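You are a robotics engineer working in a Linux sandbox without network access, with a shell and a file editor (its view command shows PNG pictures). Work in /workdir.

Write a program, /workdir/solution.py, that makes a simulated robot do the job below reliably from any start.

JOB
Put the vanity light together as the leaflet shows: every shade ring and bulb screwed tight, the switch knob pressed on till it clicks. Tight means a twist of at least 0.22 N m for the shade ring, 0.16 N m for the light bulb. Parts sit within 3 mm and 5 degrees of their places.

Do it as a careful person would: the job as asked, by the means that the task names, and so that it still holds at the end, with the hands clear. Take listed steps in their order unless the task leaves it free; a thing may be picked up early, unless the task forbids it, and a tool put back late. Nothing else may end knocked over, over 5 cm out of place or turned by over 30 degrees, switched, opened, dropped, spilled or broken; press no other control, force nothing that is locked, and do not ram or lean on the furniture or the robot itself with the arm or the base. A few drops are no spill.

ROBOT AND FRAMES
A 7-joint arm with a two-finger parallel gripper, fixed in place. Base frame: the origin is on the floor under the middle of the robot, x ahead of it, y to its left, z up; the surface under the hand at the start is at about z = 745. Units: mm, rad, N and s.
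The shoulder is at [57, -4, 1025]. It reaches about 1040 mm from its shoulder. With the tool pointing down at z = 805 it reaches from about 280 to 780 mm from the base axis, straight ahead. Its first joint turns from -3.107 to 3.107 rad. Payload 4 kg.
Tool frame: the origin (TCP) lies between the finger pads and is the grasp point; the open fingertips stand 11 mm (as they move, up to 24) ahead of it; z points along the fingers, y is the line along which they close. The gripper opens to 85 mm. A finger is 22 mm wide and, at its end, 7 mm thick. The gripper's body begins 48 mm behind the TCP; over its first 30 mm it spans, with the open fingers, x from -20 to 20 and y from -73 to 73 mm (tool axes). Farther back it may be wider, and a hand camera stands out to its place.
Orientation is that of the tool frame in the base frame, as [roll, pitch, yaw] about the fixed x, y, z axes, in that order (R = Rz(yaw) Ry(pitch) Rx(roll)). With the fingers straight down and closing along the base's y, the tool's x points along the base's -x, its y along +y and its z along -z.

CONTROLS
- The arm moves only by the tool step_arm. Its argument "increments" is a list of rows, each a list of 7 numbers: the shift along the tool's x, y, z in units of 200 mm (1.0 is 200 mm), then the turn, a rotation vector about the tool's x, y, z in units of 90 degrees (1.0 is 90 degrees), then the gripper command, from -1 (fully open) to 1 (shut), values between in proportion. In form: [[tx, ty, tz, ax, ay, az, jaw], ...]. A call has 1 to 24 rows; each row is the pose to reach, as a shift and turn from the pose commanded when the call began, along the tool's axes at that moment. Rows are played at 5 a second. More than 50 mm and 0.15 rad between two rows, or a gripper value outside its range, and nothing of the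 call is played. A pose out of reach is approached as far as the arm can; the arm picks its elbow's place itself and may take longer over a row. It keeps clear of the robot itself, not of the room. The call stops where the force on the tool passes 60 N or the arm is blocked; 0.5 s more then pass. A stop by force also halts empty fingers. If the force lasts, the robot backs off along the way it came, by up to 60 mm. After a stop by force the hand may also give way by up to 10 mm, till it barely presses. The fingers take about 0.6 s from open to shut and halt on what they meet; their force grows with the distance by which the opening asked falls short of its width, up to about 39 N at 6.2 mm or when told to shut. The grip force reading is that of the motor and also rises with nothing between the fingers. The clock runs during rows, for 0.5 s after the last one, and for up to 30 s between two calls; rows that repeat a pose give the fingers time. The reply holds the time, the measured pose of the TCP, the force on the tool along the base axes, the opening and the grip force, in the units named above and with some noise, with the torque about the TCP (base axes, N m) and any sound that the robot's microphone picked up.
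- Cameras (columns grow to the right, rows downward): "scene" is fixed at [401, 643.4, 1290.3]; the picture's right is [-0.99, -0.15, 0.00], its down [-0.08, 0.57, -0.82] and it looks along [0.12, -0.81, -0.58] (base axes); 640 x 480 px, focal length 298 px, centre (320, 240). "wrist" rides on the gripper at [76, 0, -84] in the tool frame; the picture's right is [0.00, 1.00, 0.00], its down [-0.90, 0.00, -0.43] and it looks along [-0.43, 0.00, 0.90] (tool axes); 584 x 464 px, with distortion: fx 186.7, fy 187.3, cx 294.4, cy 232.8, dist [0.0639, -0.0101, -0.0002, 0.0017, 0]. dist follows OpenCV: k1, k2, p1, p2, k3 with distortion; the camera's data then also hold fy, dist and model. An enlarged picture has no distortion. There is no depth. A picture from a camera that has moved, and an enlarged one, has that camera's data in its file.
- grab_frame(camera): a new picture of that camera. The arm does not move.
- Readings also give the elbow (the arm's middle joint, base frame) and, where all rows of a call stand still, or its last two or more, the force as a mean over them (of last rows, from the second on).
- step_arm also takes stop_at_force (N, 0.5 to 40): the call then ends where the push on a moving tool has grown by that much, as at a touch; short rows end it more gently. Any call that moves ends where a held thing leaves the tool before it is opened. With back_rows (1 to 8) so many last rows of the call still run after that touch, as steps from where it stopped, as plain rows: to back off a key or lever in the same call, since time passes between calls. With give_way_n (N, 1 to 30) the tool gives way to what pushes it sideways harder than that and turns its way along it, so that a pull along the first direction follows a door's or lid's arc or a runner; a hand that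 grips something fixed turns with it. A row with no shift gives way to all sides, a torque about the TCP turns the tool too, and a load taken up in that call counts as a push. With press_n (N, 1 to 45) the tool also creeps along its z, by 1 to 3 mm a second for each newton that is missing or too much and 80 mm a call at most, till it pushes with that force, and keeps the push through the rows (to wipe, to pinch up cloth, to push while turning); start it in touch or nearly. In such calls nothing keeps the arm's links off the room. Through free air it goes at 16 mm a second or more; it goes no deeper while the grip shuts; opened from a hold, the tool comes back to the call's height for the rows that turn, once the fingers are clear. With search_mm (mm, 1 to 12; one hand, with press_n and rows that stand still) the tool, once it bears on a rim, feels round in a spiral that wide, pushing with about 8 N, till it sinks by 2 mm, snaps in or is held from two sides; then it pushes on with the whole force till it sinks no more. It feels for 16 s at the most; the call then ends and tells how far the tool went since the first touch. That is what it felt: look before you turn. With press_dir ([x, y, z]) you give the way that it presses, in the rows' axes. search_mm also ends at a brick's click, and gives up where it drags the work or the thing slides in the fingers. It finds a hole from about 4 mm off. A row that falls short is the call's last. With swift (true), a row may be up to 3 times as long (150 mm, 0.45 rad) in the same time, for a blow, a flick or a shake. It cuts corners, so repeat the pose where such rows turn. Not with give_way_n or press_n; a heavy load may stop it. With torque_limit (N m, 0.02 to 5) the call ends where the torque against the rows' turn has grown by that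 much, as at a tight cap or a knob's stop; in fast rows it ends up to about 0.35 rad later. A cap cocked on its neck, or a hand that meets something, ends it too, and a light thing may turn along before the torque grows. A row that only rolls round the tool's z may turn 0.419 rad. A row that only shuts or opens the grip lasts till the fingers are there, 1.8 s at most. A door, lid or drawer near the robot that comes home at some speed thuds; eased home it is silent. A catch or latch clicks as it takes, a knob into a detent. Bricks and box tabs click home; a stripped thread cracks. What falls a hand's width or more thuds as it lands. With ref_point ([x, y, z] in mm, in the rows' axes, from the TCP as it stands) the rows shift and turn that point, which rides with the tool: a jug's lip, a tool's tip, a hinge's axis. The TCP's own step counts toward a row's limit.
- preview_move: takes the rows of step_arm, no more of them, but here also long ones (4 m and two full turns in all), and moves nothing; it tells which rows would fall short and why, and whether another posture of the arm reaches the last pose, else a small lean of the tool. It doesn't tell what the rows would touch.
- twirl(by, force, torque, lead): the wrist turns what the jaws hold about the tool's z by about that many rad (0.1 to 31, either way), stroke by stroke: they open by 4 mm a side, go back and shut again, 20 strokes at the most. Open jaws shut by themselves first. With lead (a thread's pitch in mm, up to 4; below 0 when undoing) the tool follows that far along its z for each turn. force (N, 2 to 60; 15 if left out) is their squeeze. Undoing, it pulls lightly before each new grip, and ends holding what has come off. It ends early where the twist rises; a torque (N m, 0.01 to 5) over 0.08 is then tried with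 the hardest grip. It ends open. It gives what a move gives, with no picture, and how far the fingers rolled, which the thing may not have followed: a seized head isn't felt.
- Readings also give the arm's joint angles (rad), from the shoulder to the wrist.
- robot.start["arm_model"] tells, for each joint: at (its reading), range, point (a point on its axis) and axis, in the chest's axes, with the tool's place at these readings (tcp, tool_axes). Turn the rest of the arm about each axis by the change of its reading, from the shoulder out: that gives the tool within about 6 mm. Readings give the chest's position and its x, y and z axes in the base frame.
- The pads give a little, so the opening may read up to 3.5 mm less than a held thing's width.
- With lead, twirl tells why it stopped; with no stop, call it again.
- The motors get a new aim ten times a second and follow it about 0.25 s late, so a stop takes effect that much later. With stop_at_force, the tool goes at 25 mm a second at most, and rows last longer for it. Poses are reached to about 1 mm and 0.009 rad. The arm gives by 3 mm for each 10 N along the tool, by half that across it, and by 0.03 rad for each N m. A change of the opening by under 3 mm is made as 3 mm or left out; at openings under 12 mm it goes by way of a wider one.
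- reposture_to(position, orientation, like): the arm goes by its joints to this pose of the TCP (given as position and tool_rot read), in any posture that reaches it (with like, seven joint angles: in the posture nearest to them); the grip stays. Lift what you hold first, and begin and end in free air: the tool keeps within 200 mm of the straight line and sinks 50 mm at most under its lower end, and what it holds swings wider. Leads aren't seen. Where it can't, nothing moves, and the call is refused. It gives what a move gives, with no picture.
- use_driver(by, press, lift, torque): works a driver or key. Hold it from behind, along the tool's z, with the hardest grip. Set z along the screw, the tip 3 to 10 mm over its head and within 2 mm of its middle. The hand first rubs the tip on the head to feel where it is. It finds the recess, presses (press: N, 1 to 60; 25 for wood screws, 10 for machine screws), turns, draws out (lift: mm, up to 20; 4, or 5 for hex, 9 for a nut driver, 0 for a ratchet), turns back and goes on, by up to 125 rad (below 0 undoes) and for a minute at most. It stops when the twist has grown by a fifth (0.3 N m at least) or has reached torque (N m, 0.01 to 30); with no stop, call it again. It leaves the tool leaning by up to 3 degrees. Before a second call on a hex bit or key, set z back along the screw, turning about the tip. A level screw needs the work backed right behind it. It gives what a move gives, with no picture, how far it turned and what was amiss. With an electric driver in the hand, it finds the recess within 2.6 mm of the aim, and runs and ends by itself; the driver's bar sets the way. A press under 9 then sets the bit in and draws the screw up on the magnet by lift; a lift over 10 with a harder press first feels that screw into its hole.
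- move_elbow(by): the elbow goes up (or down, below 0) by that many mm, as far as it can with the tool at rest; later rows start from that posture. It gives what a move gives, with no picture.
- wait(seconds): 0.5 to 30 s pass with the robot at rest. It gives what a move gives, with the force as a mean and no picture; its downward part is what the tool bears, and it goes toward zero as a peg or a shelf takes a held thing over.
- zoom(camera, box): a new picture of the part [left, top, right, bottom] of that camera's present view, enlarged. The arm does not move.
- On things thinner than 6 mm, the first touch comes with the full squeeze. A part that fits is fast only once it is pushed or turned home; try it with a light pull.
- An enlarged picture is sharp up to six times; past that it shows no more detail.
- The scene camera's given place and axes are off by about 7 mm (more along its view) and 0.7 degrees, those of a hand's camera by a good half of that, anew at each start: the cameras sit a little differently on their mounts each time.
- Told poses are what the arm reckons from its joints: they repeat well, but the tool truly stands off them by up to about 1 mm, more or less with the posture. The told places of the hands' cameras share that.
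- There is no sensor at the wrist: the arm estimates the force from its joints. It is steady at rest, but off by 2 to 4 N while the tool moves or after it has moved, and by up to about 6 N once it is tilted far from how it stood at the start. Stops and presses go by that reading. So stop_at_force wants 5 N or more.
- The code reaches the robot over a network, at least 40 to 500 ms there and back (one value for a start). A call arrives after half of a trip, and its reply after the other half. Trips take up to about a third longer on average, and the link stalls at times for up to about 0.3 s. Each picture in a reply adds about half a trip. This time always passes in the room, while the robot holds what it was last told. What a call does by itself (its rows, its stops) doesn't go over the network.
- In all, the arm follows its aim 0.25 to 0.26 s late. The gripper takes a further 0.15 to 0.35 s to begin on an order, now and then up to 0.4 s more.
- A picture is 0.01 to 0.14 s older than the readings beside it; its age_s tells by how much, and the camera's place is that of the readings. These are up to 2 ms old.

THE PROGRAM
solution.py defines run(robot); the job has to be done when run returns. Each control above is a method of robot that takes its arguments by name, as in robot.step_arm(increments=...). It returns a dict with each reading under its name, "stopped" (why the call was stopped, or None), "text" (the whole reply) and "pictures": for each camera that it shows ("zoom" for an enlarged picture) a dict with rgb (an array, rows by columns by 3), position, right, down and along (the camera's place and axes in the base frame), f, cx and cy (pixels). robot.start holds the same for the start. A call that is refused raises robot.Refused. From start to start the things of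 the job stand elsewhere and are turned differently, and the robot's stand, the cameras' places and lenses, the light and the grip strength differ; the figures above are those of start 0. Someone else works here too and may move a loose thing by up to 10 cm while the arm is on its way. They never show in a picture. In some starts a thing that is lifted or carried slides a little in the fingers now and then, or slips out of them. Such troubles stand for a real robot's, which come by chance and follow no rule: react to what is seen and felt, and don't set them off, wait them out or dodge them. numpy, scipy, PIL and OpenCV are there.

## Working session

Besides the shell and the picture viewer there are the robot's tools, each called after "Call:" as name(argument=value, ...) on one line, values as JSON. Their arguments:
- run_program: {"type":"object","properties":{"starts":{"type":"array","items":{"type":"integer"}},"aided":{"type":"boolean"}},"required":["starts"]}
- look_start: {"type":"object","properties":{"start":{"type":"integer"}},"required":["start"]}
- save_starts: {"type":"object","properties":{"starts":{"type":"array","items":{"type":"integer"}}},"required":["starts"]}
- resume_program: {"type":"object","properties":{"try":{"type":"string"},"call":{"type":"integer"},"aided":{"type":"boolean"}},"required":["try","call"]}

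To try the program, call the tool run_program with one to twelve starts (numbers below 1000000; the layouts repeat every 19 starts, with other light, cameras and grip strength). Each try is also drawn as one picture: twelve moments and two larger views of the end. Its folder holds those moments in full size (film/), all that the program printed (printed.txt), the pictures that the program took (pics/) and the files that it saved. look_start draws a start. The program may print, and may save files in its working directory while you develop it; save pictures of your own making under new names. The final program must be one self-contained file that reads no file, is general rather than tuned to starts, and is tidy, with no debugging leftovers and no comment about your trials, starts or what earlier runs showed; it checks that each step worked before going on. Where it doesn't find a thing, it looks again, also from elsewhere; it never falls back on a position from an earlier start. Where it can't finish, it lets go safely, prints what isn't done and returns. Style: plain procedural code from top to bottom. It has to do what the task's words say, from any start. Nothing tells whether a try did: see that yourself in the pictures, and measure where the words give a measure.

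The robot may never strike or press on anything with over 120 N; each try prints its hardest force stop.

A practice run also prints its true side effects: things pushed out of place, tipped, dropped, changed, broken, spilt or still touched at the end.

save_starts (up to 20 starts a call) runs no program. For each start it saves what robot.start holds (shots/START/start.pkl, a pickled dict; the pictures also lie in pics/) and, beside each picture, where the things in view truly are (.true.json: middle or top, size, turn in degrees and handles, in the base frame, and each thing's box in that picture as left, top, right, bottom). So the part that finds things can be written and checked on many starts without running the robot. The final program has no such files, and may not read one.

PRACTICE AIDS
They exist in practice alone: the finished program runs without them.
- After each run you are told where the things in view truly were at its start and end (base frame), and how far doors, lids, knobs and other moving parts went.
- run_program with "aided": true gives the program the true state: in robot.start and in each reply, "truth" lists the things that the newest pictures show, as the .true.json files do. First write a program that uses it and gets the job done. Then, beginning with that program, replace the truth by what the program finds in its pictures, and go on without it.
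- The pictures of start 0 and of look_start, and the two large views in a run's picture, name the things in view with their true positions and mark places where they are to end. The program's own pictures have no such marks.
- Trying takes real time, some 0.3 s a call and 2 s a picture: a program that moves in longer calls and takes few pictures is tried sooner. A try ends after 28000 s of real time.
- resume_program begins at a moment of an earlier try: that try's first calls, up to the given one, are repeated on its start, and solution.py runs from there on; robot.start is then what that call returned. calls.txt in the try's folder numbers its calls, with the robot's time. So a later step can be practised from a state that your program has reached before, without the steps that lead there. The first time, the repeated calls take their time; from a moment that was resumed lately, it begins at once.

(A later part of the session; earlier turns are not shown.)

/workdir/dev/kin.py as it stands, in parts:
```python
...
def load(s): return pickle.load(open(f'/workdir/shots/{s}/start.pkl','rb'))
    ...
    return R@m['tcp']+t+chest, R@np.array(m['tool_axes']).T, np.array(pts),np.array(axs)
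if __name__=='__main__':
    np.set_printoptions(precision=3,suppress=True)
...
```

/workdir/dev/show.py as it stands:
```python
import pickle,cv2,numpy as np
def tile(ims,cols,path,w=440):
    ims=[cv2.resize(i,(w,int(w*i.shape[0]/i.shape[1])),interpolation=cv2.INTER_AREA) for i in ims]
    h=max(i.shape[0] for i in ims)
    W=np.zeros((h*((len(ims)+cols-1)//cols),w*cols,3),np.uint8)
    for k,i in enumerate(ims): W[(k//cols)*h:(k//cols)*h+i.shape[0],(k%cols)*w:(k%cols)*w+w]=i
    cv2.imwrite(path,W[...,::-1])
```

Call:
run_program(starts=[19,20,21,22,23,24,25,26,27], aided=true)

```text
start 19: the program ran to its end; ended at 159 s after 100 calls; force stops 0; side effects: none; picture: runs/016_start19/film.png
truly, at the start (base frame, mm): lamp bar middle [659.0, -98.0, 781.0], turned -85.0 degrees; glass shade middle [840.0, 290.0, 775.0], turned -97.0 degrees; glass shade middle [473.0, 276.0, 775.0], turned -100.0 degrees; glass shade middle [432.0, -459.0, 775.0], turned -116.0 degrees; shade ring middle [508.0, 99.0, 760.0], turned 117.0 degrees; light bulb middle [408.0, -48.0, 765.0], turned 119.0 degrees; shade ring middle [714.0, 250.0, 760.0], turned 103.0 degrees; light bulb middle [400.0, -259.0, 765.0], turned -26.0 degrees; shade ring middle [510.0, -28.0, 760.0], turned 11.0 degrees; light bulb middle [589.0, -509.0, 765.0], turned -137.0 degrees; switch knob middle [654.0, -454.0, 756.0], turned -162.0 degrees; bulb holder middle [460.0, -210.0, 756.0], turned -90.0 degrees
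truly, at the end (base frame, mm): lamp bar middle [659.0, -98.0, 781.0], turned -85.0 degrees; glass shade middle [840.0, 290.0, 775.0], turned -97.0 degrees; glass shade middle [473.0, 276.0, 775.0], turned -100.0 degrees; glass shade middle [432.0, -459.0, 775.0], turned -116.0 degrees; shade ring middle [508.0, 99.0, 760.0], turned 117.0 degrees; light bulb middle [408.0, -48.0, 765.0], turned 119.0 degrees; shade ring middle [714.0, 250.0, 760.0], turned 103.0 degrees; light bulb middle [400.0, -259.0, 765.0], turned -26.0 degrees; shade ring middle [510.0, -28.0, 760.0], turned 11.0 degrees; light bulb middle [589.0, -509.0, 765.0], turned -137.0 degrees; switch knob middle [654.0, -454.0, 756.0], turned -162.0 degrees; leaflet middle [911.0, -43.0, 878.0], turned -86.0 degrees; bulb holder middle [460.0, -210.0, 756.0], turned -90.0 degrees
repost [-0.88  0.16  0.    1.42 -0.    1.57  0.  ] time_s: 7.7 | position: [304.0, -290.9, 1130.2] | tool_rot: [-3.138, -0.003, -0.871] | force: [-1.3, 1.8, -0.8] | torque: [-0.23, -0.17, 0.07] | finger_gap: 85.2 | finger_force: 0.1 | joint angles: [-0.873, 0.154, 0.007, 1.419, -0.003, 1.566, 0.009]
[0.127, -0.033, -1.237, 1.803, -0.098, 0.698, 0.105]
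[645.05508116  61.39115169 857.        ] {'stopped': None, 'every row is in reach': '', 'pictures': {}}

start 20: the program ran to its end; ended at 142 s after 100 calls; force stops 0; side effects: none; picture: runs/016_start20/film.png
truly, at the start (base frame, mm): lamp bar middle [615.0, 270.0, 781.0], turned -90.0 degrees; glass shade middle [801.0, 598.0, 775.0], turned -160.0 degrees; glass shade middle [475.0, 689.0, 775.0], turned -117.0 degrees; glass shade middle [494.0, -131.0, 775.0], turned -99.0 degrees; shade ring middle [384.0, 231.0, 760.0], turned 176.0 degrees; light bulb middle [413.0, 312.0, 765.0], turned -27.0 degrees; shade ring middle [480.0, 430.0, 760.0], turned 82.0 degrees; light bulb middle [380.0, 125.0, 765.0], turned -174.0 degrees; shade ring middle [482.0, 345.0, 760.0], turned 101.0 degrees; light bulb middle [408.0, 63.0, 765.0], turned 21.0 degrees; switch knob middle [728.0, -70.0, 756.0], turned 129.0 degrees; bulb holder middle [460.0, 140.0, 756.0], turned -90.0 degrees
truly, at the end (base frame, mm): lamp bar middle [615.0, 270.0, 781.0], turned -90.0 degrees; glass shade middle [801.0, 598.0, 775.0], turned -160.0 degrees; glass shade middle [475.0, 689.0, 775.0], turned -117.0 degrees; glass shade middle [494.0, -131.0, 775.0], turned -99.0 degrees; shade ring middle [384.0, 231.0, 760.0], turned 176.0 degrees; light bulb middle [413.0, 312.0, 765.0], turned -27.0 degrees; shade ring middle [480.0, 430.0, 760.0], turned 82.0 degrees; light bulb middle [380.0, 125.0, 765.0], turned -174.0 degrees; shade ring middle [482.0, 345.0, 760.0], turned 101.0 degrees; light bulb middle [408.0, 63.0, 765.0], turned 21.0 degrees; switch knob middle [728.0, -70.0, 756.0], turned 129.0 degrees; bulb holder middle [460.0,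 140.0, 756.0], turned -90.0 degrees; leaflet middle [882.0, 250.0, 878.0], turned -98.0 degrees
repost [-0.88  0.16  0.    1.42 -0.    1.57  0.  ] time_s: 7.4 | position: [304.2, -291.5, 1129.8] | tool_rot: [-3.14, 0.002, -0.874] | force: [0.8, 1.2, 1.5] | torque: [-0.23, 0.17, 0.02] | finger_gap: 85.3 | finger_force: 0.1 | joint angles: [-0.853, 0.157, 0.03, 1.417, -0.005, 1.569, 0.009]
[0.124, -0.019, -1.253, 1.798, -0.073, 0.703, 0.091]
[615. 430. 857.] {'stopped': None, 'would fall short': 'row 1 (row 1: joint 4 at its end (1 is at the shoulder); short by 6.0 mm and 0.0 rad; another posture of the arm reaches the last pose)', 'pictures': {}}

start 21: the program ran to its end; ended at 132 s after 100 calls; force stops 0; side effects: none; picture: runs/016_start21/film.png
truly, at the start (base frame, mm): lamp bar middle [649.0, 172.0, 781.0], turned -91.0 degrees; glass shade middle [620.0, 589.0, 775.0], turned -83.0 degrees; glass shade middle [432.0, 493.0, 775.0], turned 101.0 degrees; glass shade middle [453.0, -214.0, 775.0], turned -88.0 degrees; shade ring middle [476.0, 331.0, 760.0], turned -94.0 degrees; light bulb middle [541.0, 131.0, 765.0], turned 28.0 degrees; shade ring middle [386.0, -29.0, 760.0], turned -23.0 degrees; light bulb middle [646.0, -199.0, 765.0], turned 12.0 degrees; shade ring middle [450.0, 251.0, 760.0], turned 20.0 degrees; light bulb middle [460.0, -35.0, 790.0], turned -90.0 degrees; switch knob middle [568.0, -179.0, 756.0], turned -159.0 degrees
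truly, at the end (base frame, mm): lamp bar middle [649.0, 172.0, 781.0], turned -91.0 degrees; glass shade middle [620.0, 589.0, 775.0], turned -83.0 degrees; glass shade middle [432.0, 493.0, 775.0], turned 101.0 degrees; glass shade middle [453.0, -214.0, 775.0], turned -88.0 degrees; shade ring middle [476.0, 331.0, 760.0], turned -94.0 degrees; light bulb middle [541.0, 131.0, 765.0], turned 28.0 degrees; shade ring middle [386.0, -29.0, 760.0], turned -23.0 degrees; light bulb middle [646.0, -199.0, 765.0], turned 12.0 degrees; shade ring middle [450.0, 251.0, 760.0], turned 20.0 degrees; light bulb middle [460.0, -35.0, 790.0], turned -90.0 degrees; switch knob middle [568.0, -179.0, 756.0], turned -159.0 degrees; bulb holder middle [460.0, 40.0, 756.0], turned -90.0 degrees; leaflet middle [891.0, 83.0, 878.0], turned -93.0 degrees
repost [-0.88  0.16  0.    1.42 -0.    1.57  0.  ] time_s: 6.3 | position: [304.0, -291.3, 1130.0] | tool_rot: [-3.138, 0.0, -0.874] | force: [-0.5, -0.1, -2.0] | torque: [0.01, -0.07, -0.08] | finger_gap: 85.3 | finger_force: 0.2 | joint angles: [-0.885, 0.157, -0.005, 1.417, -0.003, 1.567, 0.005]
[0.122, -0.023, -1.25, 1.796, -0.08, 0.705, 0.098]
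[651.79238503 331.97563123 857.        ] {'stopped': None, 'every row is in reach': '', 'pictures': {}}

start 22: the program ran to its end; ended at 167 s after 100 calls; force stops 0; side effects: none; picture: runs/016_start22/film.png
truly, at the start (base frame, mm): lamp bar middle [576.0, 185.0, 781.0], turned -89.0 degrees; glass shade middle [718.0, 594.0, 775.0], turned -17.0 degrees; glass shade middle [493.0, 638.0, 775.0], turned 76.0 degrees; glass shade middle [651.0, -217.0, 775.0], turned -78.0 degrees; shade ring middle [457.0, 231.0, 760.0], turned -9.0 degrees; light bulb middle [321.0, 31.0, 765.0], turned 149.0 degrees; shade ring middle [445.0, 310.0, 760.0], turned 129.0 degrees; light bulb middle [325.0, 142.0, 765.0], turned 157.0 degrees; shade ring middle [366.0, 489.0, 760.0], turned 21.0 degrees; light bulb middle [391.0, -237.0, 765.0], turned -70.0 degrees; switch knob middle [692.0, -43.0, 756.0], turned 59.0 degrees; bulb holder middle [410.0, 40.0, 756.0], turned -90.0 degrees
truly, at the end (base frame, mm): lamp bar middle [576.0, 185.0, 781.0], turned -89.0 degrees; glass shade middle [718.0, 594.0, 775.0], turned -17.0 degrees; glass shade middle [493.0, 638.0, 775.0], turned 76.0 degrees; glass shade middle [651.0, -217.0, 775.0], turned -78.0 degrees; shade ring middle [457.0, 231.0, 760.0], turned -9.0 degrees; light bulb middle [321.0, 31.0, 765.0], turned 149.0 degrees; shade ring middle [445.0, 310.0, 760.0], turned 129.0 degrees; light bulb middle [325.0, 142.0, 765.0], turned 157.0 degrees; shade ring middle [366.0, 489.0, 760.0], turned 21.0 degrees; light bulb middle [391.0, -237.0, 765.0], turned -70.0 degrees; switch knob middle [692.0, -43.0, 756.0], turned 59.0 degrees; leaflet middle [765.0, 220.0, 878.0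], turned -92.0 degrees; bulb holder middle [410.0, 40.0, 756.0], turned -90.0 degrees
repost [-0.88  0.16  0.    1.42 -0.    1.57  0.  ] time_s: 8.4 | position: [304.6, -291.1, 1129.9] | tool_rot: [3.138, -0.004, -0.872] | force: [-0.7, 0.6, -0.2] | torque: [0.0, -0.15, 0.0] | finger_gap: 85.1 | finger_force: 0.1 | joint angles: [-0.874, 0.155, -0.002, 1.419, 0.003, 1.566, 0.0]
[0.113, -0.021, -1.262, 1.798, -0.075, 0.703, 0.089]
[573.20761497 344.97563123 857.        ] {'stopped': None, 'every row is in reach': '', 'pictures': {}}

start 23: the program ran to its end; ended at 153 s after 100 calls; force stops 0; side effects: none; picture: runs/016_start23/film.png
truly, at the start (base frame, mm): lamp bar middle [627.0, 120.0, 781.0], turned -98.0 degrees; glass shade middle [751.0, 510.0, 775.0], turned 86.0 degrees; glass shade middle [565.0, 620.0, 775.0], turned 179.0 degrees; glass shade middle [508.0, -278.0, 775.0], turned -94.0 degrees; shade ring middle [463.0, 354.0, 760.0], turned 177.0 degrees; light bulb middle [377.0, 102.0, 765.0], turned -7.0 degrees; shade ring middle [397.0, 280.0, 760.0], turned 37.0 degrees; light bulb middle [476.0, 14.0, 790.0], turned -90.0 degrees; shade ring middle [411.0, 195.0, 760.0], turned 27.0 degrees; light bulb middle [400.0, -20.0, 765.0], turned 6.0 degrees; switch knob middle [752.0, -203.0, 756.0], turned 23.0 degrees
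truly, at the end (base frame, mm): lamp bar middle [627.0, 120.0, 781.0], turned -98.0 degrees; glass shade middle [751.0, 510.0, 775.0], turned 86.0 degrees; glass shade middle [565.0, 620.0, 775.0], turned 179.0 degrees; glass shade middle [508.0, -278.0, 775.0], turned -94.0 degrees; shade ring middle [463.0, 354.0, 760.0], turned 177.0 degrees; light bulb middle [377.0, 102.0, 765.0], turned -7.0 degrees; shade ring middle [397.0, 280.0, 760.0], turned 37.0 degrees; light bulb middle [476.0, 14.0, 790.0], turned -90.0 degrees; shade ring middle [411.0, 195.0, 760.0], turned 27.0 degrees; light bulb middle [400.0, -20.0, 765.0], turned 6.0 degrees; switch knob middle [752.0, -203.0, 756.0], turned 23.0 degrees; leaflet middle [907.0, 173.0, 878.0], turned -95.0 degrees; bulb holder middle [476.0, 14.0, 756.0], turned -90.0 degrees
repost [-0.88  0.16  0.    1.42 -0.    1.57  0.  ] time_s: 6.8 | position: [303.9, -291.5, 1130.5] | tool_rot: [-3.138, -0.002, -0.871] | force: [1.7, 1.0, -1.6] | torque: [-0.05, 0.24, -0.09] | finger_gap: 85.1 | finger_force: 0.0 | joint angles: [-0.869, 0.155, 0.016, 1.419, -0.005, 1.566, 0.012]
[0.126, -0.016, -1.25, 1.794, -0.077, 0.71, 0.089]
[649.26769615 278.442891   857.        ] {'stopped': None, 'every row is in reach': '', 'pictures': {}}

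start 24: the program ran to its end; ended at 145 s after 100 calls; force stops 0; side effects: none; picture: runs/016_start24/film.png
truly, at the start (base frame, mm): lamp bar middle [615.0, 170.0, 781.0], turned -90.0 degrees; glass shade middle [786.0, 576.0, 775.0], turned -175.0 degrees; glass shade middle [542.0, 583.0, 775.0], turned -86.0 degrees; glass shade middle [487.0, -257.0, 775.0], turned -116.0 degrees; shade ring middle [470.0, 323.0, 760.0], turned 106.0 degrees; light bulb middle [465.0, 193.0, 765.0], turned -73.0 degrees; shade ring middle [376.0, 180.0, 760.0], turned 113.0 degrees; light bulb middle [484.0, 13.0, 790.0], turned -95.0 degrees; shade ring middle [375.0, 47.0, 760.0], turned -163.0 degrees; light bulb middle [388.0, -73.0, 765.0], turned 178.0 degrees; switch knob middle [648.0, -182.0, 756.0], turned -15.0 degrees; bulb holder middle [484.0, 13.0, 756.0], turned -95.0 degrees
truly, at the end (base frame, mm): lamp bar middle [615.0, 170.0, 781.0], turned -90.0 degrees; glass shade middle [786.0, 576.0, 775.0], turned -175.0 degrees; glass shade middle [542.0, 583.0, 775.0], turned -86.0 degrees; glass shade middle [487.0, -257.0, 775.0], turned -116.0 degrees; shade ring middle [470.0, 323.0, 760.0], turned 106.0 degrees; light bulb middle [465.0, 193.0, 765.0], turned -73.0 degrees; shade ring middle [376.0, 180.0, 760.0], turned 113.0 degrees; light bulb middle [484.0, 13.0, 790.0], turned -95.0 degrees; shade ring middle [375.0, 47.0, 760.0], turned -163.0 degrees; light bulb middle [388.0, -73.0, 765.0], turned 178.0 degrees; switch knob middle [648.0, -182.0, 756.0], turned -15.0 degrees; bulb holder middle [484.0, 13.0, 756.0], turned -95.0 degrees; leaflet middle [886.0, 60.0, 878.0], turned -96.0 degrees
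repost [-0.88  0.16  0.    1.42 -0.    1.57  0.  ] time_s: 7.9 | position: [304.4, -291.2, 1130.6] | tool_rot: [-3.14, 0.004, -0.869] | force: [-0.1, -1.5, 0.0] | torque: [0.16, 0.17, -0.04] | finger_gap: 85.1 | finger_force: 0.1 | joint angles: [-0.836, 0.159, 0.051, 1.414, -0.01, 1.574, 0.017]
[0.14, -0.024, -1.234, 1.798, -0.082, 0.703, 0.093]
[615. 330. 857.] {'stopped': None, 'every row is in reach': '', 'pictures': {}}

start 25: the program ran to its end; ended at 170 s after 100 calls; force stops 0; side effects: none; picture: runs/016_start25/film.png
truly, at the start (base frame, mm): lamp bar middle [683.0, 186.0, 781.0], turned -90.0 degrees; glass shade middle [674.0, 622.0, 775.0], turned -113.0 degrees; glass shade middle [483.0, 521.0, 775.0], turned -88.0 degrees; glass shade middle [472.0, -208.0, 775.0], turned 111.0 degrees; shade ring middle [570.0, 382.0, 760.0], turned -65.0 degrees; light bulb middle [711.0, -161.0, 765.0], turned 112.0 degrees; shade ring middle [524.0, 300.0, 760.0], turned -81.0 degrees; light bulb middle [438.0, 364.0, 765.0], turned 160.0 degrees; shade ring middle [495.0, 191.0, 760.0], turned -175.0 degrees; light bulb middle [441.0, 92.0, 765.0], turned 8.0 degrees; switch knob middle [577.0, -29.0, 756.0], turned 96.0 degrees; bulb holder middle [510.0, 40.0, 756.0], turned -90.0 degrees
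truly, at the end (base frame, mm): lamp bar middle [683.0, 186.0, 781.0], turned -90.0 degrees; glass shade middle [674.0, 622.0, 775.0], turned -113.0 degrees; glass shade middle [483.0, 521.0, 775.0], turned -88.0 degrees; glass shade middle [472.0, -208.0, 775.0], turned 111.0 degrees; shade ring middle [570.0, 382.0, 760.0], turned -65.0 degrees; light bulb middle [711.0, -161.0, 765.0], turned 112.0 degrees; shade ring middle [524.0, 300.0, 760.0], turned -81.0 degrees; light bulb middle [438.0, 364.0, 765.0], turned 160.0 degrees; shade ring middle [495.0, 191.0, 760.0], turned -175.0 degrees; light bulb middle [441.0, 92.0, 765.0], turned 8.0 degrees; switch knob middle [577.0, -29.0, 756.0], turned 96.0 degrees; bulb holder middle [510.0, 40.0, 756.0], turned -90.0 degrees; leaflet middle [902.0, 83.0, 878.0], turned -95.0 degrees
repost [-0.88  0.16  0.    1.42 -0.    1.57  0.  ] time_s: 8.3 | position: [304.2, -290.9, 1130.1] | tool_rot: [-3.14, 0.001, -0.871] | force: [0.2, 1.6, -1.0] | torque: [-0.19, 0.07, 0.17] | finger_gap: 85.2 | finger_force: 0.1 | joint angles: [-0.883, 0.159, -0.007, 1.415, -0.002, 1.571, 0.005]
[0.127, -0.021, -1.248, 1.799, -0.08, 0.702, 0.093]
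[683. 346. 857.] {'stopped': None, 'would fall short': 'row 1 (row 1: joint 4 at its end (1 is at the shoulder); short by 17.0 mm and 0.0 rad; another posture of the arm reaches the last pose)', 'pictures': {}}

start 26: the program ran to its end; ended at 155 s after 100 calls; force stops 0; side effects: none; picture: runs/016_start26/film.png
truly, at the start (base frame, mm): lamp bar middle [715.0, 120.0, 781.0], turned -90.0 degrees; glass shade middle [781.0, 570.0, 775.0], turned -150.0 degrees; glass shade middle [561.0, 451.0, 775.0], turned 95.0 degrees; glass shade middle [713.0, -271.0, 775.0], turned 78.0 degrees; shade ring middle [604.0, 284.0, 760.0], turned 88.0 degrees; light bulb middle [615.0, -24.0, 765.0], turned -107.0 degrees; shade ring middle [518.0, 294.0, 760.0], turned -76.0 degrees; light bulb middle [597.0, 183.0, 765.0], turned 19.0 degrees; shade ring middle [505.0, 156.0, 760.0], turned 29.0 degrees; light bulb middle [480.0, -97.0, 765.0], turned -172.0 degrees; switch knob middle [813.0, 117.0, 756.0], turned 114.0 degrees; bulb holder middle [560.0, -10.0, 756.0], turned -90.0 degrees
truly, at the end (base frame, mm): lamp bar middle [715.0, 120.0, 781.0], turned -90.0 degrees; glass shade middle [781.0, 570.0, 775.0], turned -150.0 degrees; glass shade middle [561.0, 451.0, 775.0], turned 95.0 degrees; glass shade middle [713.0, -271.0, 775.0], turned 78.0 degrees; shade ring middle [604.0, 284.0, 760.0], turned 88.0 degrees; light bulb middle [615.0, -24.0, 765.0], turned -107.0 degrees; shade ring middle [518.0, 294.0, 760.0], turned -76.0 degrees; light bulb middle [597.0, 183.0, 765.0], turned 19.0 degrees; shade ring middle [505.0, 156.0, 760.0], turned 29.0 degrees; light bulb middle [480.0, -97.0, 765.0], turned -172.0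 degrees; switch knob middle [813.0, 117.0, 756.0], turned 114.0 degrees; leaflet middle [985.0, 213.0, 878.0], turned -95.0 degrees; bulb holder middle [560.0, -10.0, 756.0], turned -90.0 degrees
repost [-0.88  0.16  0.    1.42 -0.    1.57  0.  ] time_s: 8.2 | position: [304.1, -291.0, 1130.3] | tool_rot: [-3.14, -0.002, -0.871] | force: [-1.1, 0.0, -1.5] | torque: [0.07, -0.04, -0.01] | finger_gap: 85.3 | finger_force: 0.0 | joint angles: [-0.887, 0.155, -0.01, 1.419, 0.0, 1.566, 0.005]
[0.138, -0.024, -1.237, 1.798, -0.075, 0.703, 0.087]
[715. 280. 857.] {'stopped': None, 'would fall short': 'row 1, 2 (row 1: joint 4 at its end (1 is at the shoulder); short by 18.0 mm and 0.0 rad; another posture of the arm reaches the last pose)', 'pictures': {}}

start 27: the program ran to its end; ended at 163 s after 100 calls; force stops 0; side effects: none; picture: runs/016_start27/film.png
truly, at the start (base frame, mm): lamp bar middle [620.0, 47.0, 781.0], turned -91.0 degrees; glass shade middle [698.0, 453.0, 775.0], turned -23.0 degrees; glass shade middle [473.0, 434.0, 775.0], turned -171.0 degrees; glass shade middle [448.0, -288.0, 775.0], turned -13.0 degrees; shade ring middle [465.0, 260.0, 760.0], turned -99.0 degrees; light bulb middle [395.0, 182.0, 765.0], turned 130.0 degrees; shade ring middle [510.0, 153.0, 760.0], turned -80.0 degrees; light bulb middle [516.0, -94.0, 765.0], turned -73.0 degrees; shade ring middle [353.0, -122.0, 760.0], turned -164.0 degrees; light bulb middle [435.0, 100.0, 765.0], turned 1.0 degrees; switch knob middle [714.0, -313.0, 756.0], turned -102.0 degrees; bulb holder middle [460.0, -60.0, 756.0], turned -90.0 degrees
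truly, at the end (base frame, mm): lamp bar middle [620.0, 47.0, 781.0], turned -91.0 degrees; glass shade middle [698.0, 453.0, 775.0], turned -23.0 degrees; glass shade middle [473.0, 434.0, 775.0], turned -171.0 degrees; glass shade middle [448.0, -288.0, 775.0], turned -13.0 degrees; shade ring middle [465.0, 260.0, 760.0], turned -99.0 degrees; light bulb middle [395.0, 182.0, 765.0], turned 130.0 degrees; shade ring middle [510.0, 153.0, 760.0], turned -80.0 degrees; light bulb middle [516.0, -94.0, 765.0], turned -73.0 degrees; shade ring middle [353.0, -122.0, 760.0], turned -164.0 degrees; light bulb middle [435.0, 100.0, 765.0], turned 1.0 degrees; switch knob middle [714.0, -313.0, 756.0], turned -102.0 degrees; bulb holder middle [460.0, -60.0, 756.0], turned -90.0 degrees; leaflet middle [891.0, 38.0, 878.0], turned -85.0 degrees
repost [-0.88  0.16  0.    1.42 -0.    1.57  0.  ] time_s: 8.1 | position: [304.1, -290.8, 1129.7] | tool_rot: [-3.141, 0.004, -0.871] | force: [0.1, 0.5, 0.3] | torque: [-0.02, 0.06, -0.19] | finger_gap: 85.2 | finger_force: 0.1 | joint angles: [-0.852, 0.157, 0.03, 1.415, -0.003, 1.571, 0.01]
[0.119, -0.021, -1.253, 1.796, -0.087, 0.709, 0.101]
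[622.79238503 206.97563123 857.        ] {'stopped': None, 'every row is in reach': '', 'pictures': {}}
```

```bash
cd /workdir && sed -i "s/; *print('repost'.*; return r/; return r/; s/^    print('repost'.*/    return r/" dev/base.py && sed -i "/print(r\['joint angles'\])/d" dev/e1.py && sed -i '$d' dev/e1.py && sed -i '$d' dev/e1.py && sed -i '$d' dev/e1.py && tail -3 dev/e1.py && cat dev/base.py dev/h.py dev/e1.py > solution.py && python3 -c "import ast;ast.parse(open('solution.py').read())"
```

```text
        log['close'].append((t,shot(zbox(P,max(t['size'])*1.3+40))))
    log['truth']=list(T.values())
    pickle.dump(log,open('data.pkl','wb'))
```

Call:
run_program(starts=[29,30,31,32,33,34,35,36,37,47], aided=true)

```text
start 29: the program ran to its end; ended at 174 s after 96 calls; force stops 0; side effects: none; picture: runs/017_start29/film.png
truly, at the start (base frame, mm): lamp bar middle [615.0, 220.0, 781.0], turned -90.0 degrees; glass shade middle [805.0, 596.0, 775.0], turned -16.0 degrees; glass shade middle [526.0, 645.0, 775.0], turned -76.0 degrees; glass shade middle [480.0, -184.0, 775.0], turned 85.0 degrees; shade ring middle [492.0, 387.0, 760.0], turned -53.0 degrees; light bulb middle [486.0, 159.0, 790.0], turned -96.0 degrees; shade ring middle [413.0, 307.0, 760.0], turned -100.0 degrees; light bulb middle [390.0, -3.0, 765.0], turned 49.0 degrees; shade ring middle [503.0, 284.0, 760.0], turned -148.0 degrees; light bulb middle [732.0, -90.0, 765.0], turned -28.0 degrees; switch knob middle [393.0, 61.0, 756.0], turned -143.0 degrees; bulb holder middle [477.0, 85.0, 756.0], turned -96.0 degrees
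truly, at the end (base frame, mm): lamp bar middle [615.0, 220.0, 781.0], turned -90.0 degrees; glass shade middle [805.0, 596.0, 775.0], turned -16.0 degrees; glass shade middle [526.0, 645.0, 775.0], turned -76.0 degrees; glass shade middle [480.0, -184.0, 775.0], turned 85.0 degrees; shade ring middle [492.0, 387.0, 760.0], turned -53.0 degrees; light bulb middle [486.0, 159.0, 790.0], turned -96.0 degrees; shade ring middle [413.0, 307.0, 760.0], turned -100.0 degrees; light bulb middle [390.0, -3.0, 765.0], turned 49.0 degrees; shade ring middle [503.0, 284.0, 760.0], turned -148.0 degrees; light bulb middle [732.0, -90.0, 765.0], turned -28.0 degrees; switch knob middle [393.0, 61.0, 756.0], turned -143.0 degrees; bulb holder middle [477.0, 85.0, 756.0], turned -96.0 degrees

start 30: the program ran to its end; ended at 142 s after 96 calls; force stops 0; side effects: none; picture: runs/017_start30/film.png
truly, at the start (base frame, mm): lamp bar middle [491.0, 378.0, 781.0], turned -45.0 degrees; glass shade middle [439.0, 751.0, 775.0], turned -175.0 degrees; glass shade middle [194.0, 643.0, 775.0], turned 152.0 degrees; glass shade middle [652.0, -13.0, 775.0], turned -62.0 degrees; shade ring middle [451.0, 107.0, 760.0], turned 133.0 degrees; light bulb middle [360.0, 196.0, 765.0], turned -102.0 degrees; shade ring middle [214.0, 360.0, 760.0], turned -63.0 degrees; light bulb middle [481.0, 193.0, 790.0], turned -40.0 degrees; shade ring middle [322.0, 316.0, 760.0], turned 41.0 degrees; light bulb middle [811.0, 163.0, 765.0], turned -97.0 degrees; switch knob middle [745.0, 272.0, 756.0], turned 60.0 degrees
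truly, at the end (base frame, mm): lamp bar middle [491.0, 378.0, 781.0], turned -45.0 degrees; glass shade middle [439.0, 751.0, 775.0], turned -175.0 degrees; glass shade middle [194.0, 643.0, 775.0], turned 152.0 degrees; glass shade middle [652.0, -13.0, 775.0], turned -62.0 degrees; shade ring middle [451.0, 107.0, 760.0], turned 133.0 degrees; light bulb middle [360.0, 196.0, 765.0], turned -102.0 degrees; shade ring middle [214.0, 360.0, 760.0], turned -63.0 degrees; light bulb middle [481.0, 193.0, 790.0], turned -40.0 degrees; shade ring middle [322.0, 316.0, 760.0], turned 41.0 degrees; light bulb middle [811.0, 163.0, 765.0], turned -97.0 degrees; switch knob middle [745.0, 272.0, 756.0], turned 60.0 degrees; leaflet middle [753.0, 504.0, 878.0], turned -42.0 degrees; bulb holder middle [481.0, 193.0, 756.0], turned -40.0 degrees

start 31: the program ran to its end; ended at 144 s after 96 calls; force stops 0; side effects: none; picture: runs/017_start31/film.png
truly, at the start (base frame, mm): lamp bar middle [565.0, 270.0, 781.0], turned -90.0 degrees; glass shade middle [732.0, 686.0, 775.0], turned 4.0 degrees; glass shade middle [477.0, 737.0, 775.0], turned 9.0 degrees; glass shade middle [534.0, -134.0, 775.0], turned -127.0 degrees; shade ring middle [451.0, 521.0, 760.0], turned 145.0 degrees; light bulb middle [347.0, 212.0, 765.0], turned -33.0 degrees; shade ring middle [372.0, 431.0, 760.0], turned 140.0 degrees; light bulb middle [410.0, 140.0, 790.0], turned -90.0 degrees; shade ring middle [381.0, 327.0, 760.0], turned 133.0 degrees; light bulb middle [788.0, 33.0, 765.0], turned 97.0 degrees; switch knob middle [472.0, 141.0, 756.0], turned 61.0 degrees; bulb holder middle [410.0, 140.0, 756.0], turned -90.0 degrees; leaflet middle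 [800.0, 325.0, 878.0], turned -91.0 degrees
truly, at the end (base frame, mm): lamp bar middle [565.0, 270.0, 781.0], turned -90.0 degrees; glass shade middle [732.0, 686.0, 775.0], turned 4.0 degrees; glass shade middle [477.0, 737.0, 775.0], turned 9.0 degrees; glass shade middle [534.0, -134.0, 775.0], turned -127.0 degrees; shade ring middle [451.0, 521.0, 760.0], turned 145.0 degrees; light bulb middle [347.0, 212.0, 765.0], turned -33.0 degrees; shade ring middle [372.0, 431.0, 760.0], turned 140.0 degrees; light bulb middle [410.0, 140.0, 790.0], turned -90.0 degrees; shade ring middle [381.0, 327.0, 760.0], turned 133.0 degrees; light bulb middle [788.0, 33.0, 765.0], turned 97.0 degrees; switch knob middle [472.0, 141.0, 756.0], turned 61.0 degrees; bulb holder middle [410.0, 140.0, 756.0], turned -90.0 degrees; leaflet middle [800.0, 325.0, 878.0], turned -91.0 degrees

start 32: the program ran to its end; ended at 150 s after 96 calls; force stops 0; side effects: none; picture: runs/017_start32/film.png
truly, at the start (base frame, mm): lamp bar middle [659.0, 120.0, 781.0], turned -90.0 degrees; glass shade middle [871.0, 478.0, 775.0], turned 9.0 degrees; glass shade middle [535.0, 527.0, 775.0], turned 59.0 degrees; glass shade middle [531.0, -299.0, 775.0], turned -103.0 degrees; shade ring middle [517.0, 173.0, 760.0], turned 93.0 degrees; light bulb middle [400.0, -91.0, 762.0], turned 177.0 degrees; shade ring middle [464.0, 248.0, 760.0], turned 10.0 degrees; light bulb middle [586.0, -167.0, 765.0], turned -62.0 degrees; shade ring middle [764.0, 52.0, 760.0], turned -175.0 degrees; light bulb middle [417.0, 36.0, 765.0], turned -154.0 degrees; switch knob middle [848.0, -151.0, 756.0], turned 29.0 degrees; bulb holder middle [510.0, -10.0, 756.0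], turned -90.0 degrees
truly, at the end (base frame, mm): lamp bar middle [659.0, 120.0, 781.0], turned -90.0 degrees; glass shade middle [871.0, 478.0, 775.0], turned 9.0 degrees; glass shade middle [535.0, 527.0, 775.0], turned 59.0 degrees; glass shade middle [531.0, -299.0, 775.0], turned -103.0 degrees; shade ring middle [517.0, 173.0, 760.0], turned 93.0 degrees; light bulb middle [400.0, -91.0, 762.0], turned 177.0 degrees; shade ring middle [464.0, 248.0, 760.0], turned 10.0 degrees; light bulb middle [586.0, -167.0, 765.0], turned -62.0 degrees; shade ring middle [764.0, 52.0, 760.0], turned -175.0 degrees; light bulb middle [417.0, 36.0, 765.0], turned -154.0 degrees; switch knob middle [848.0, -151.0, 756.0], turned 29.0 degrees; leaflet middle [936.0, 106.0, 878.0], turned -94.0 degrees; bulb holder middle [510.0, -10.0, 756.0], turned -90.0 degrees

start 33: the program ran to its end; ended at 136 s after 96 calls; force stops 0; side effects: none; picture: runs/017_start33/film.png
truly, at the start (base frame, mm): lamp bar middle [615.0, 220.0, 781.0], turned -90.0 degrees; glass shade middle [643.0, 672.0, 775.0], turned -86.0 degrees; glass shade middle [449.0, 617.0, 775.0], turned 82.0 degrees; glass shade middle [461.0, -156.0, 775.0], turned 177.0 degrees; shade ring middle [492.0, 389.0, 760.0], turned -25.0 degrees; light bulb middle [740.0, 185.0, 765.0], turned 65.0 degrees; shade ring middle [413.0, 410.0, 760.0], turned -149.0 degrees; light bulb middle [433.0, 192.0, 790.0], turned -105.0 degrees; shade ring middle [472.0, -23.0, 760.0], turned 51.0 degrees; light bulb middle [685.0, -106.0, 765.0], turned 126.0 degrees; switch knob middle [671.0, -189.0, 756.0], turned -118.0 degrees; bulb holder middle [433.0, 192.0, 756.0], turned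 -105.0 degrees
truly, at the end (base frame, mm): lamp bar middle [615.0, 220.0, 781.0], turned -90.0 degrees; glass shade middle [643.0, 672.0, 775.0], turned -86.0 degrees; glass shade middle [449.0, 617.0, 775.0], turned 82.0 degrees; glass shade middle [461.0, -156.0, 775.0], turned 177.0 degrees; shade ring middle [492.0, 389.0, 760.0], turned -25.0 degrees; light bulb middle [740.0, 185.0, 765.0], turned 65.0 degrees; shade ring middle [413.0, 410.0, 760.0], turned -149.0 degrees; light bulb middle [433.0, 192.0, 790.0], turned -105.0 degrees; shade ring middle [472.0, -23.0, 760.0], turned 51.0 degrees; light bulb middle [685.0, -106.0, 765.0], turned 126.0 degrees; switch knob middle [671.0, -189.0, 756.0], turned -118.0 degrees

start 34: the program ran to its end; ended at 140 s after 96 calls; force stops 0; side effects: none; picture: runs/017_start34/film.png
truly, at the start (base frame, mm): lamp bar middle [615.0, 170.0, 781.0], turned -90.0 degrees; glass shade middle [726.0, 642.0, 775.0], turned 143.0 degrees; glass shade middle [470.0, 454.0, 775.0], turned -82.0 degrees; glass shade middle [419.0, -167.0, 775.0], turned -92.0 degrees; shade ring middle [484.0, 262.0, 760.0], turned 47.0 degrees; light bulb middle [713.0, 185.0, 765.0], turned 161.0 degrees; shade ring middle [384.0, 115.0, 760.0], turned -56.0 degrees; light bulb middle [728.0, -149.0, 765.0], turned 173.0 degrees; shade ring middle [387.0, -3.0, 760.0], turned -120.0 degrees; light bulb middle [489.0, 3.0, 790.0], turned -91.0 degrees; switch knob middle [624.0, -178.0, 756.0], turned -171.0 degrees; bulb holder middle [489.0, 78.0, 756.0], turned -91.0 degrees
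truly, at the end (base frame, mm): lamp bar middle [615.0, 170.0, 781.0], turned -90.0 degrees; glass shade middle [726.0, 642.0, 775.0], turned 143.0 degrees; glass shade middle [470.0, 454.0, 775.0], turned -82.0 degrees; glass shade middle [419.0, -167.0, 775.0], turned -92.0 degrees; shade ring middle [484.0, 262.0, 760.0], turned 47.0 degrees; light bulb middle [713.0, 185.0, 765.0], turned 161.0 degrees; shade ring middle [384.0, 115.0, 760.0], turned -56.0 degrees; light bulb middle [728.0, -149.0, 765.0], turned 173.0 degrees; shade ring middle [387.0, -3.0, 760.0], turned -120.0 degrees; light bulb middle [489.0, 3.0, 790.0], turned -91.0 degrees; switch knob middle [624.0, -178.0, 756.0], turned -171.0 degrees; bulb holder middle [489.0, 78.0, 756.0], turned -91.0 degrees; leaflet middle [906.0, 136.0, 878.0], turned -87.0 degrees

start 35: the program ran to its end; ended at 166 s after 96 calls; force stops 0; side effects: none; picture: runs/017_start35/film.png
truly, at the start (base frame, mm): lamp bar middle [565.0, 170.0, 781.0], turned -90.0 degrees; glass shade middle [794.0, 601.0, 775.0], turned 29.0 degrees; glass shade middle [527.0, 597.0, 775.0], turned -103.0 degrees; glass shade middle [375.0, -191.0, 775.0], turned 58.0 degrees; shade ring middle [418.0, 432.0, 760.0], turned 89.0 degrees; light bulb middle [357.0, 27.0, 765.0], turned 35.0 degrees; shade ring middle [433.0, 240.0, 760.0], turned -5.0 degrees; light bulb middle [690.0, 145.0, 765.0], turned -12.0 degrees; shade ring middle [405.0, 360.0, 760.0], turned 82.0 degrees; light bulb middle [776.0, -50.0, 765.0], turned -41.0 degrees; switch knob middle [672.0, -273.0, 756.0], turned 101.0 degrees; bulb holder middle [410.0, 40.0, 756.0], turned -90.0 degrees
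truly, at the end (base frame, mm): lamp bar middle [565.0, 170.0, 781.0], turned -90.0 degrees; glass shade middle [794.0, 601.0, 775.0], turned 29.0 degrees; glass shade middle [375.0, -191.0, 775.0], turned 58.0 degrees; light bulb middle [357.0, 27.0, 765.0], turned 35.0 degrees; shade ring middle [433.0, 240.0, 760.0], turned -5.0 degrees; light bulb middle [690.0, 145.0, 765.0], turned -12.0 degrees; shade ring middle [405.0, 360.0, 760.0], turned 82.0 degrees; light bulb middle [776.0, -50.0, 765.0], turned -41.0 degrees; switch knob middle [672.0, -273.0, 756.0], turned 101.0 degrees; bulb holder middle [410.0, 40.0, 756.0], turned -90.0 degrees

start 36: the program ran to its end; ended at 156 s after 96 calls; force stops 0; side effects: none; picture: runs/017_start36/film.png
truly, at the start (base frame, mm): lamp bar middle [657.0, 129.0, 781.0], turned -85.0 degrees; glass shade middle [809.0, 507.0, 775.0], turned -2.0 degrees; glass shade middle [566.0, 571.0, 775.0], turned 79.0 degrees; glass shade middle [442.0, -251.0, 775.0], turned 153.0 degrees; shade ring middle [428.0, 419.0, 760.0], turned 148.0 degrees; light bulb middle [384.0, -46.0, 765.0], turned -18.0 degrees; shade ring middle [511.0, 419.0, 760.0], turned -109.0 degrees; light bulb middle [341.0, 80.0, 762.0], turned -149.0 degrees; shade ring middle [518.0, 173.0, 760.0], turned 30.0 degrees; light bulb middle [435.0, 315.0, 765.0], turned -176.0 degrees; switch knob middle [630.0, -287.0, 756.0], turned 28.0 degrees
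truly, at the end (base frame, mm): lamp bar middle [657.0, 129.0, 781.0], turned -85.0 degrees; glass shade middle [809.0, 507.0, 775.0], turned -2.0 degrees; glass shade middle [566.0, 571.0, 775.0], turned 79.0 degrees; glass shade middle [442.0, -251.0, 775.0], turned 153.0 degrees; shade ring middle [428.0, 419.0, 760.0], turned 148.0 degrees; light bulb middle [384.0, -46.0, 765.0], turned -18.0 degrees; shade ring middle [511.0, 419.0, 760.0], turned -109.0 degrees; light bulb middle [341.0, 80.0, 762.0], turned -149.0 degrees; shade ring middle [518.0, 173.0, 760.0], turned 30.0 degrees; light bulb middle [435.0, 315.0, 765.0], turned -176.0 degrees; switch knob middle [630.0, -287.0, 756.0], turned 28.0 degrees; bulb holder middle [460.0, -10.0, 756.0], turned -90.0 degrees

start 37: the program ran to its end; ended at 133 s after 96 calls; force stops 0; side effects: none; picture: runs/017_start37/film.png
truly, at the start (base frame, mm): lamp bar middle [565.0, 220.0, 781.0], turned -90.0 degrees; glass shade middle [672.0, 627.0, 775.0], turned 179.0 degrees; glass shade middle [447.0, 665.0, 775.0], turned 159.0 degrees; glass shade middle [384.0, -137.0, 775.0], turned 144.0 degrees; shade ring middle [393.0, 380.0, 760.0], turned 139.0 degrees; light bulb middle [677.0, -86.0, 765.0], turned -144.0 degrees; shade ring middle [351.0, 496.0, 760.0], turned 83.0 degrees; light bulb middle [430.0, 93.0, 765.0], turned -59.0 degrees; shade ring middle [433.0, 276.0, 760.0], turned 154.0 degrees; light bulb middle [700.0, -201.0, 765.0], turned -143.0 degrees; switch knob middle [619.0, -171.0, 756.0], turned 179.0 degrees; bulb holder middle [377.0, 101.0, 756.0], turned -88.0 degrees
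truly, at the end (base frame, mm): lamp bar middle [565.0, 220.0, 781.0], turned -90.0 degrees; glass shade middle [672.0, 627.0, 775.0], turned 179.0 degrees; glass shade middle [447.0, 665.0, 775.0], turned 159.0 degrees; glass shade middle [384.0, -137.0, 775.0], turned 144.0 degrees; shade ring middle [393.0, 380.0, 760.0], turned 139.0 degrees; light bulb middle [677.0, -86.0, 765.0], turned -144.0 degrees; shade ring middle [351.0, 496.0, 760.0], turned 83.0 degrees; light bulb middle [430.0, 93.0, 765.0], turned -59.0 degrees; shade ring middle [433.0, 276.0, 760.0], turned 154.0 degrees; light bulb middle [700.0, -201.0, 765.0], turned -143.0 degrees; switch knob middle [619.0, -171.0, 756.0], turned 179.0 degrees; bulb holder middle [377.0, 101.0, 756.0], turned -88.0 degrees; leaflet middle [850.0, 195.0, 878.0], turned -93.0 degrees

start 47: the program ran to its end; ended at 168 s after 96 calls; force stops 0; side effects: none; picture: runs/017_start47/film.png
truly, at the start (base frame, mm): lamp bar middle [694.0, 207.0, 781.0], turned -87.0 degrees; glass shade middle [793.0, 663.0, 775.0], turned 145.0 degrees; glass shade middle [537.0, 661.0, 775.0], turned -141.0 degrees; glass shade middle [522.0, -169.0, 775.0], turned -180.0 degrees; shade ring middle [565.0, 469.0, 760.0], turned -158.0 degrees; light bulb middle [455.0, 462.0, 765.0], turned 15.0 degrees; shade ring middle [467.0, 323.0, 760.0], turned -86.0 degrees; light bulb middle [497.0, 233.0, 765.0], turned -99.0 degrees; shade ring middle [423.0, 108.0, 760.0], turned 4.0 degrees; light bulb middle [663.0, -153.0, 765.0], turned 139.0 degrees; switch knob middle [574.0, 14.0, 756.0], turned 100.0 degrees; bulb holder middle [510.0, 90.0, 756.0], turned -90.0 degrees
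truly, at the end (base frame, mm): lamp bar middle [694.0, 207.0, 781.0], turned -87.0 degrees; glass shade middle [793.0, 663.0, 775.0], turned 145.0 degrees; glass shade middle [537.0, 661.0, 775.0], turned -141.0 degrees; glass shade middle [522.0, -169.0, 775.0], turned -180.0 degrees; shade ring middle [565.0, 469.0, 760.0], turned -158.0 degrees; light bulb middle [455.0, 462.0, 765.0], turned 15.0 degrees; shade ring middle [467.0, 323.0, 760.0], turned -86.0 degrees; light bulb middle [497.0, 233.0, 765.0], turned -99.0 degrees; shade ring middle [423.0, 108.0, 760.0], turned 4.0 degrees; light bulb middle [663.0, -153.0, 765.0], turned 139.0 degrees; switch knob middle [574.0, 14.0, 756.0], turned 100.0 degrees; bulb holder middle [510.0, 90.0, 756.0], turned -90.0 degrees; leaflet middle [953.0, 154.0, 878.0], turned -83.0 degrees
```

```bash
cd /workdir && mkdir -p data && for d in runs/016_* runs/017_*; do n=${d##*start}; cp $d/data.pkl data/$n.pkl; done; cat > dev/mosaic.py <<'E'
import pickle,sys,numpy as np,cv2,glob
from show import tile
def mosaic(pics,z=760,s=2.):
    X,Y=np.meshgrid(np.arange(1150,100,-s),np.arange(1150,-750,-s),indexing='ij')
    P=np.dstack([X,Y,np.full_like(X,z)]); out=np.zeros(X.shape+(3,),np.uint8); best=np.full(X.shape,1e9)
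    for p in pics:
        Q=P-p['position']; d=Q@p['along']; u=p['cx']+p['f']*(Q@p['right'])/d; v=p['cy']+p['f']*(Q@p['down'])/d
        H,W=p['rgb'].shape[:2]; ok=(d>0)&(u>0)&(u<W-1)&(v>0)&(v<H-1)
        c=np.hypot(u-W/2,(v-H/2)*.5); m=ok&(c<best); best[m]=c[m]
        out[m]=cv2.remap(p['rgb'],u.astype('f4'),v.astype('f4'),cv2.INTER_LINEAR)[m]
    return out
if __name__=='__main__':
    ims=[]
    for n in sys.argv[1:]:
        im=mosaic(pickle.load(open(f'../data/{n}.pkl','rb'))['survey']); cv2.putText(im,n,(10,30),0,1,(255,0,0),2); ims.append(im)
    tile(ims,2,'../v/m.png',950)
E
cd dev && python3 mosaic.py 19 20 21 22 23 24
```

```text
(no output)
```

View /workdir/v/m.png

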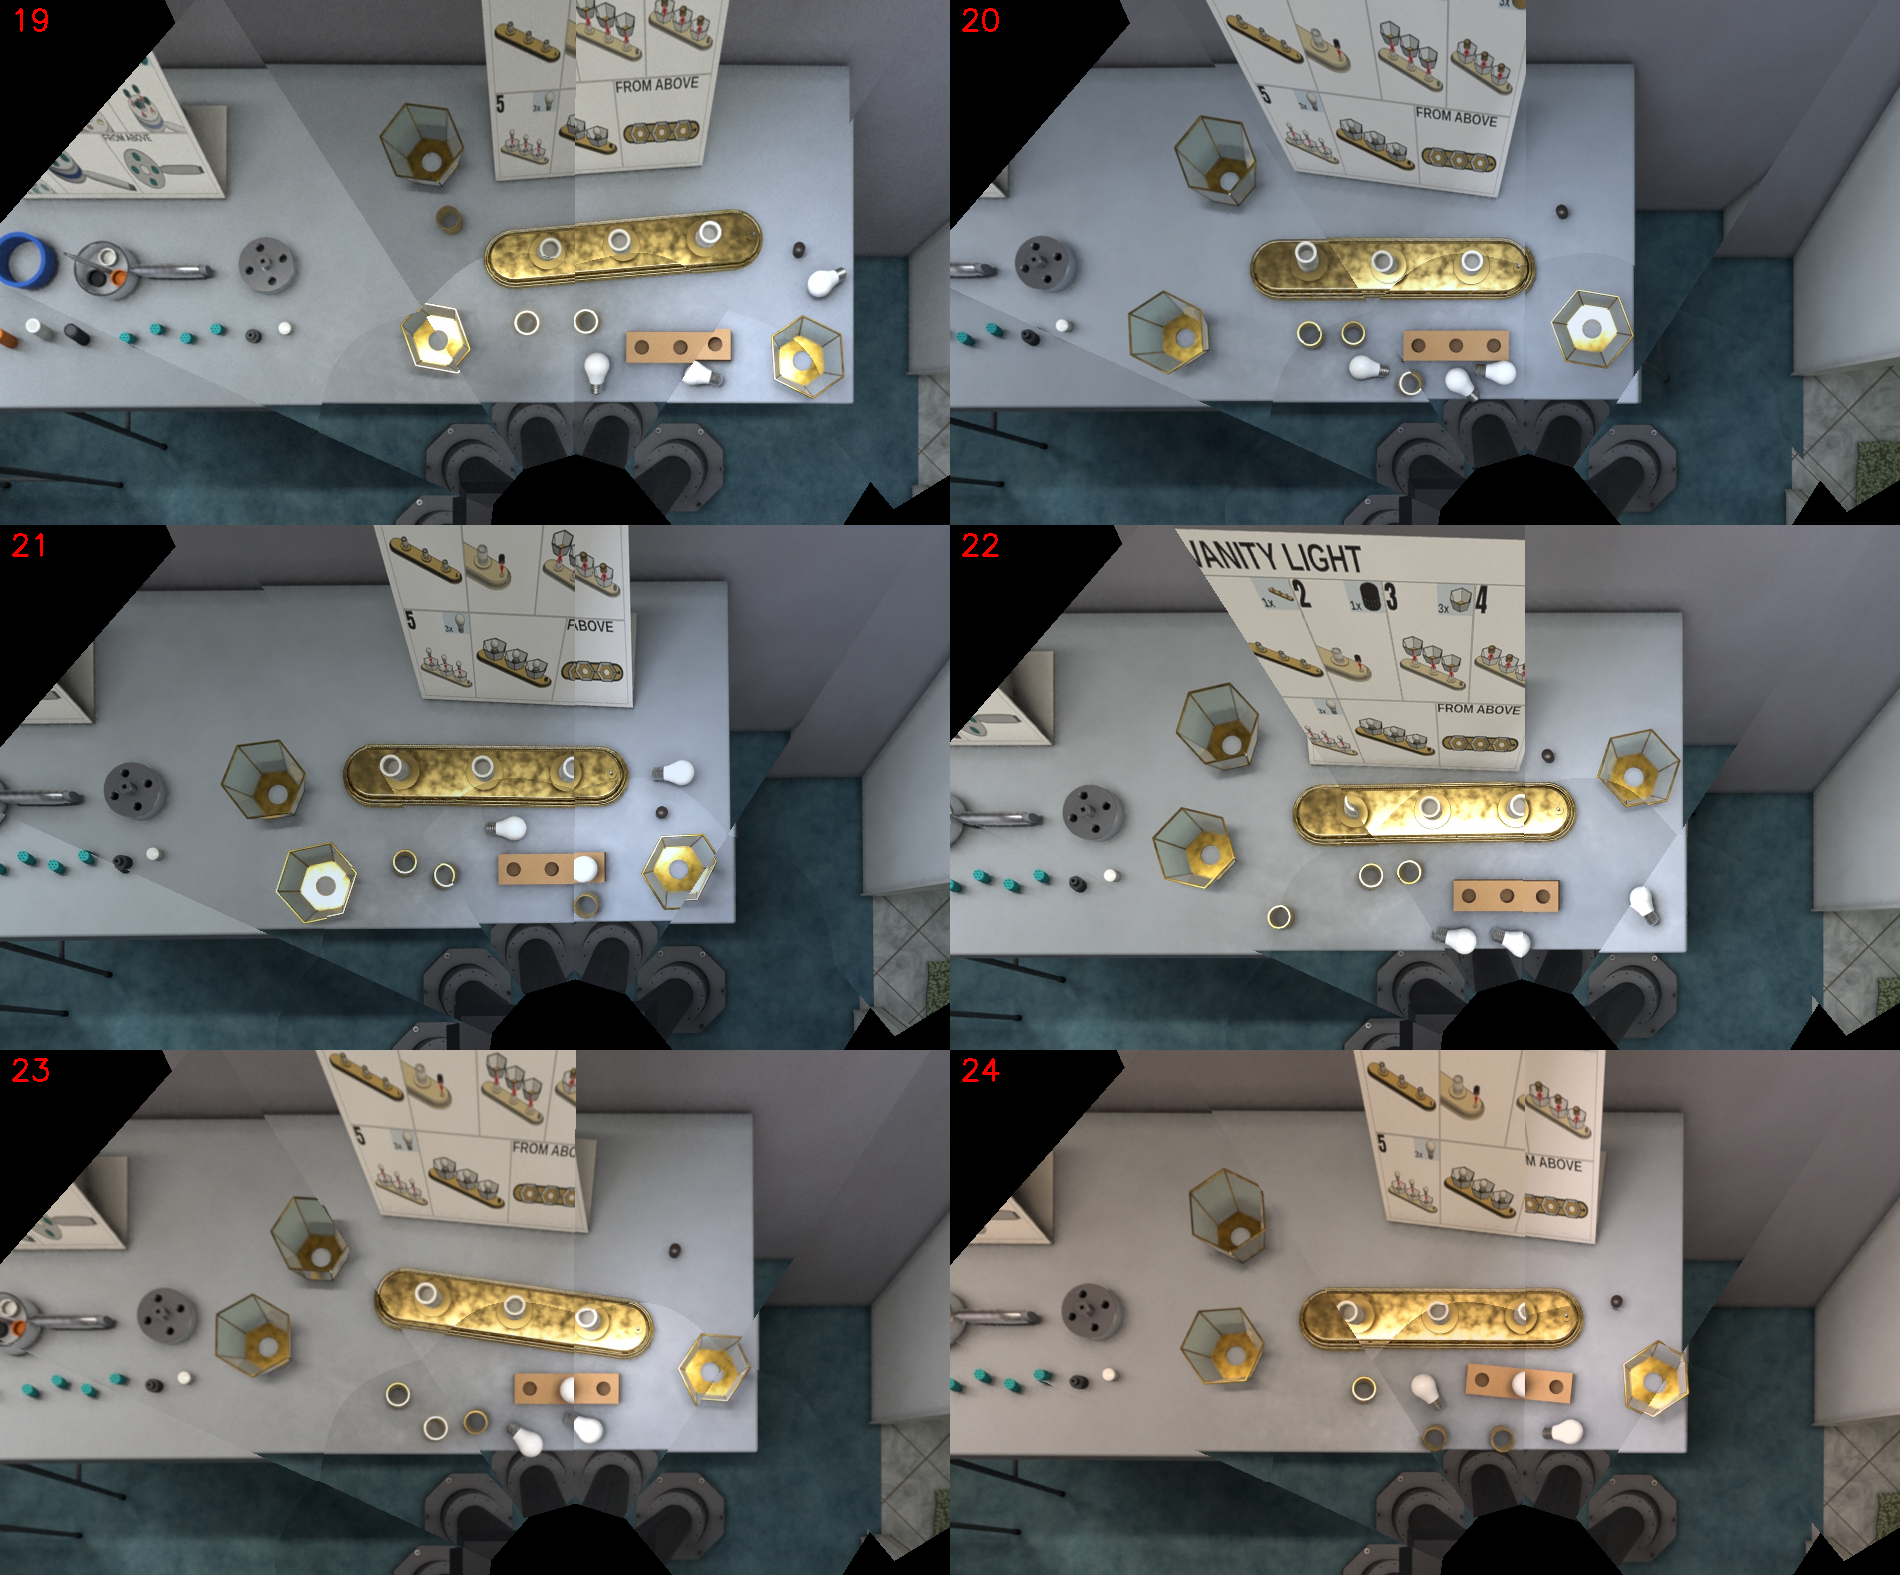

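```bash
cd /workdir/dev && sed -i "s/tile(ims,2,'..\/v\/m.png',950)/tile(ims,3,'..\/v\/m.png',650)/" mosaic.py && python3 mosaic.py 25 26 27 47 29 30 31 32 33 34 35 36 37
```

```text
(no output)
```

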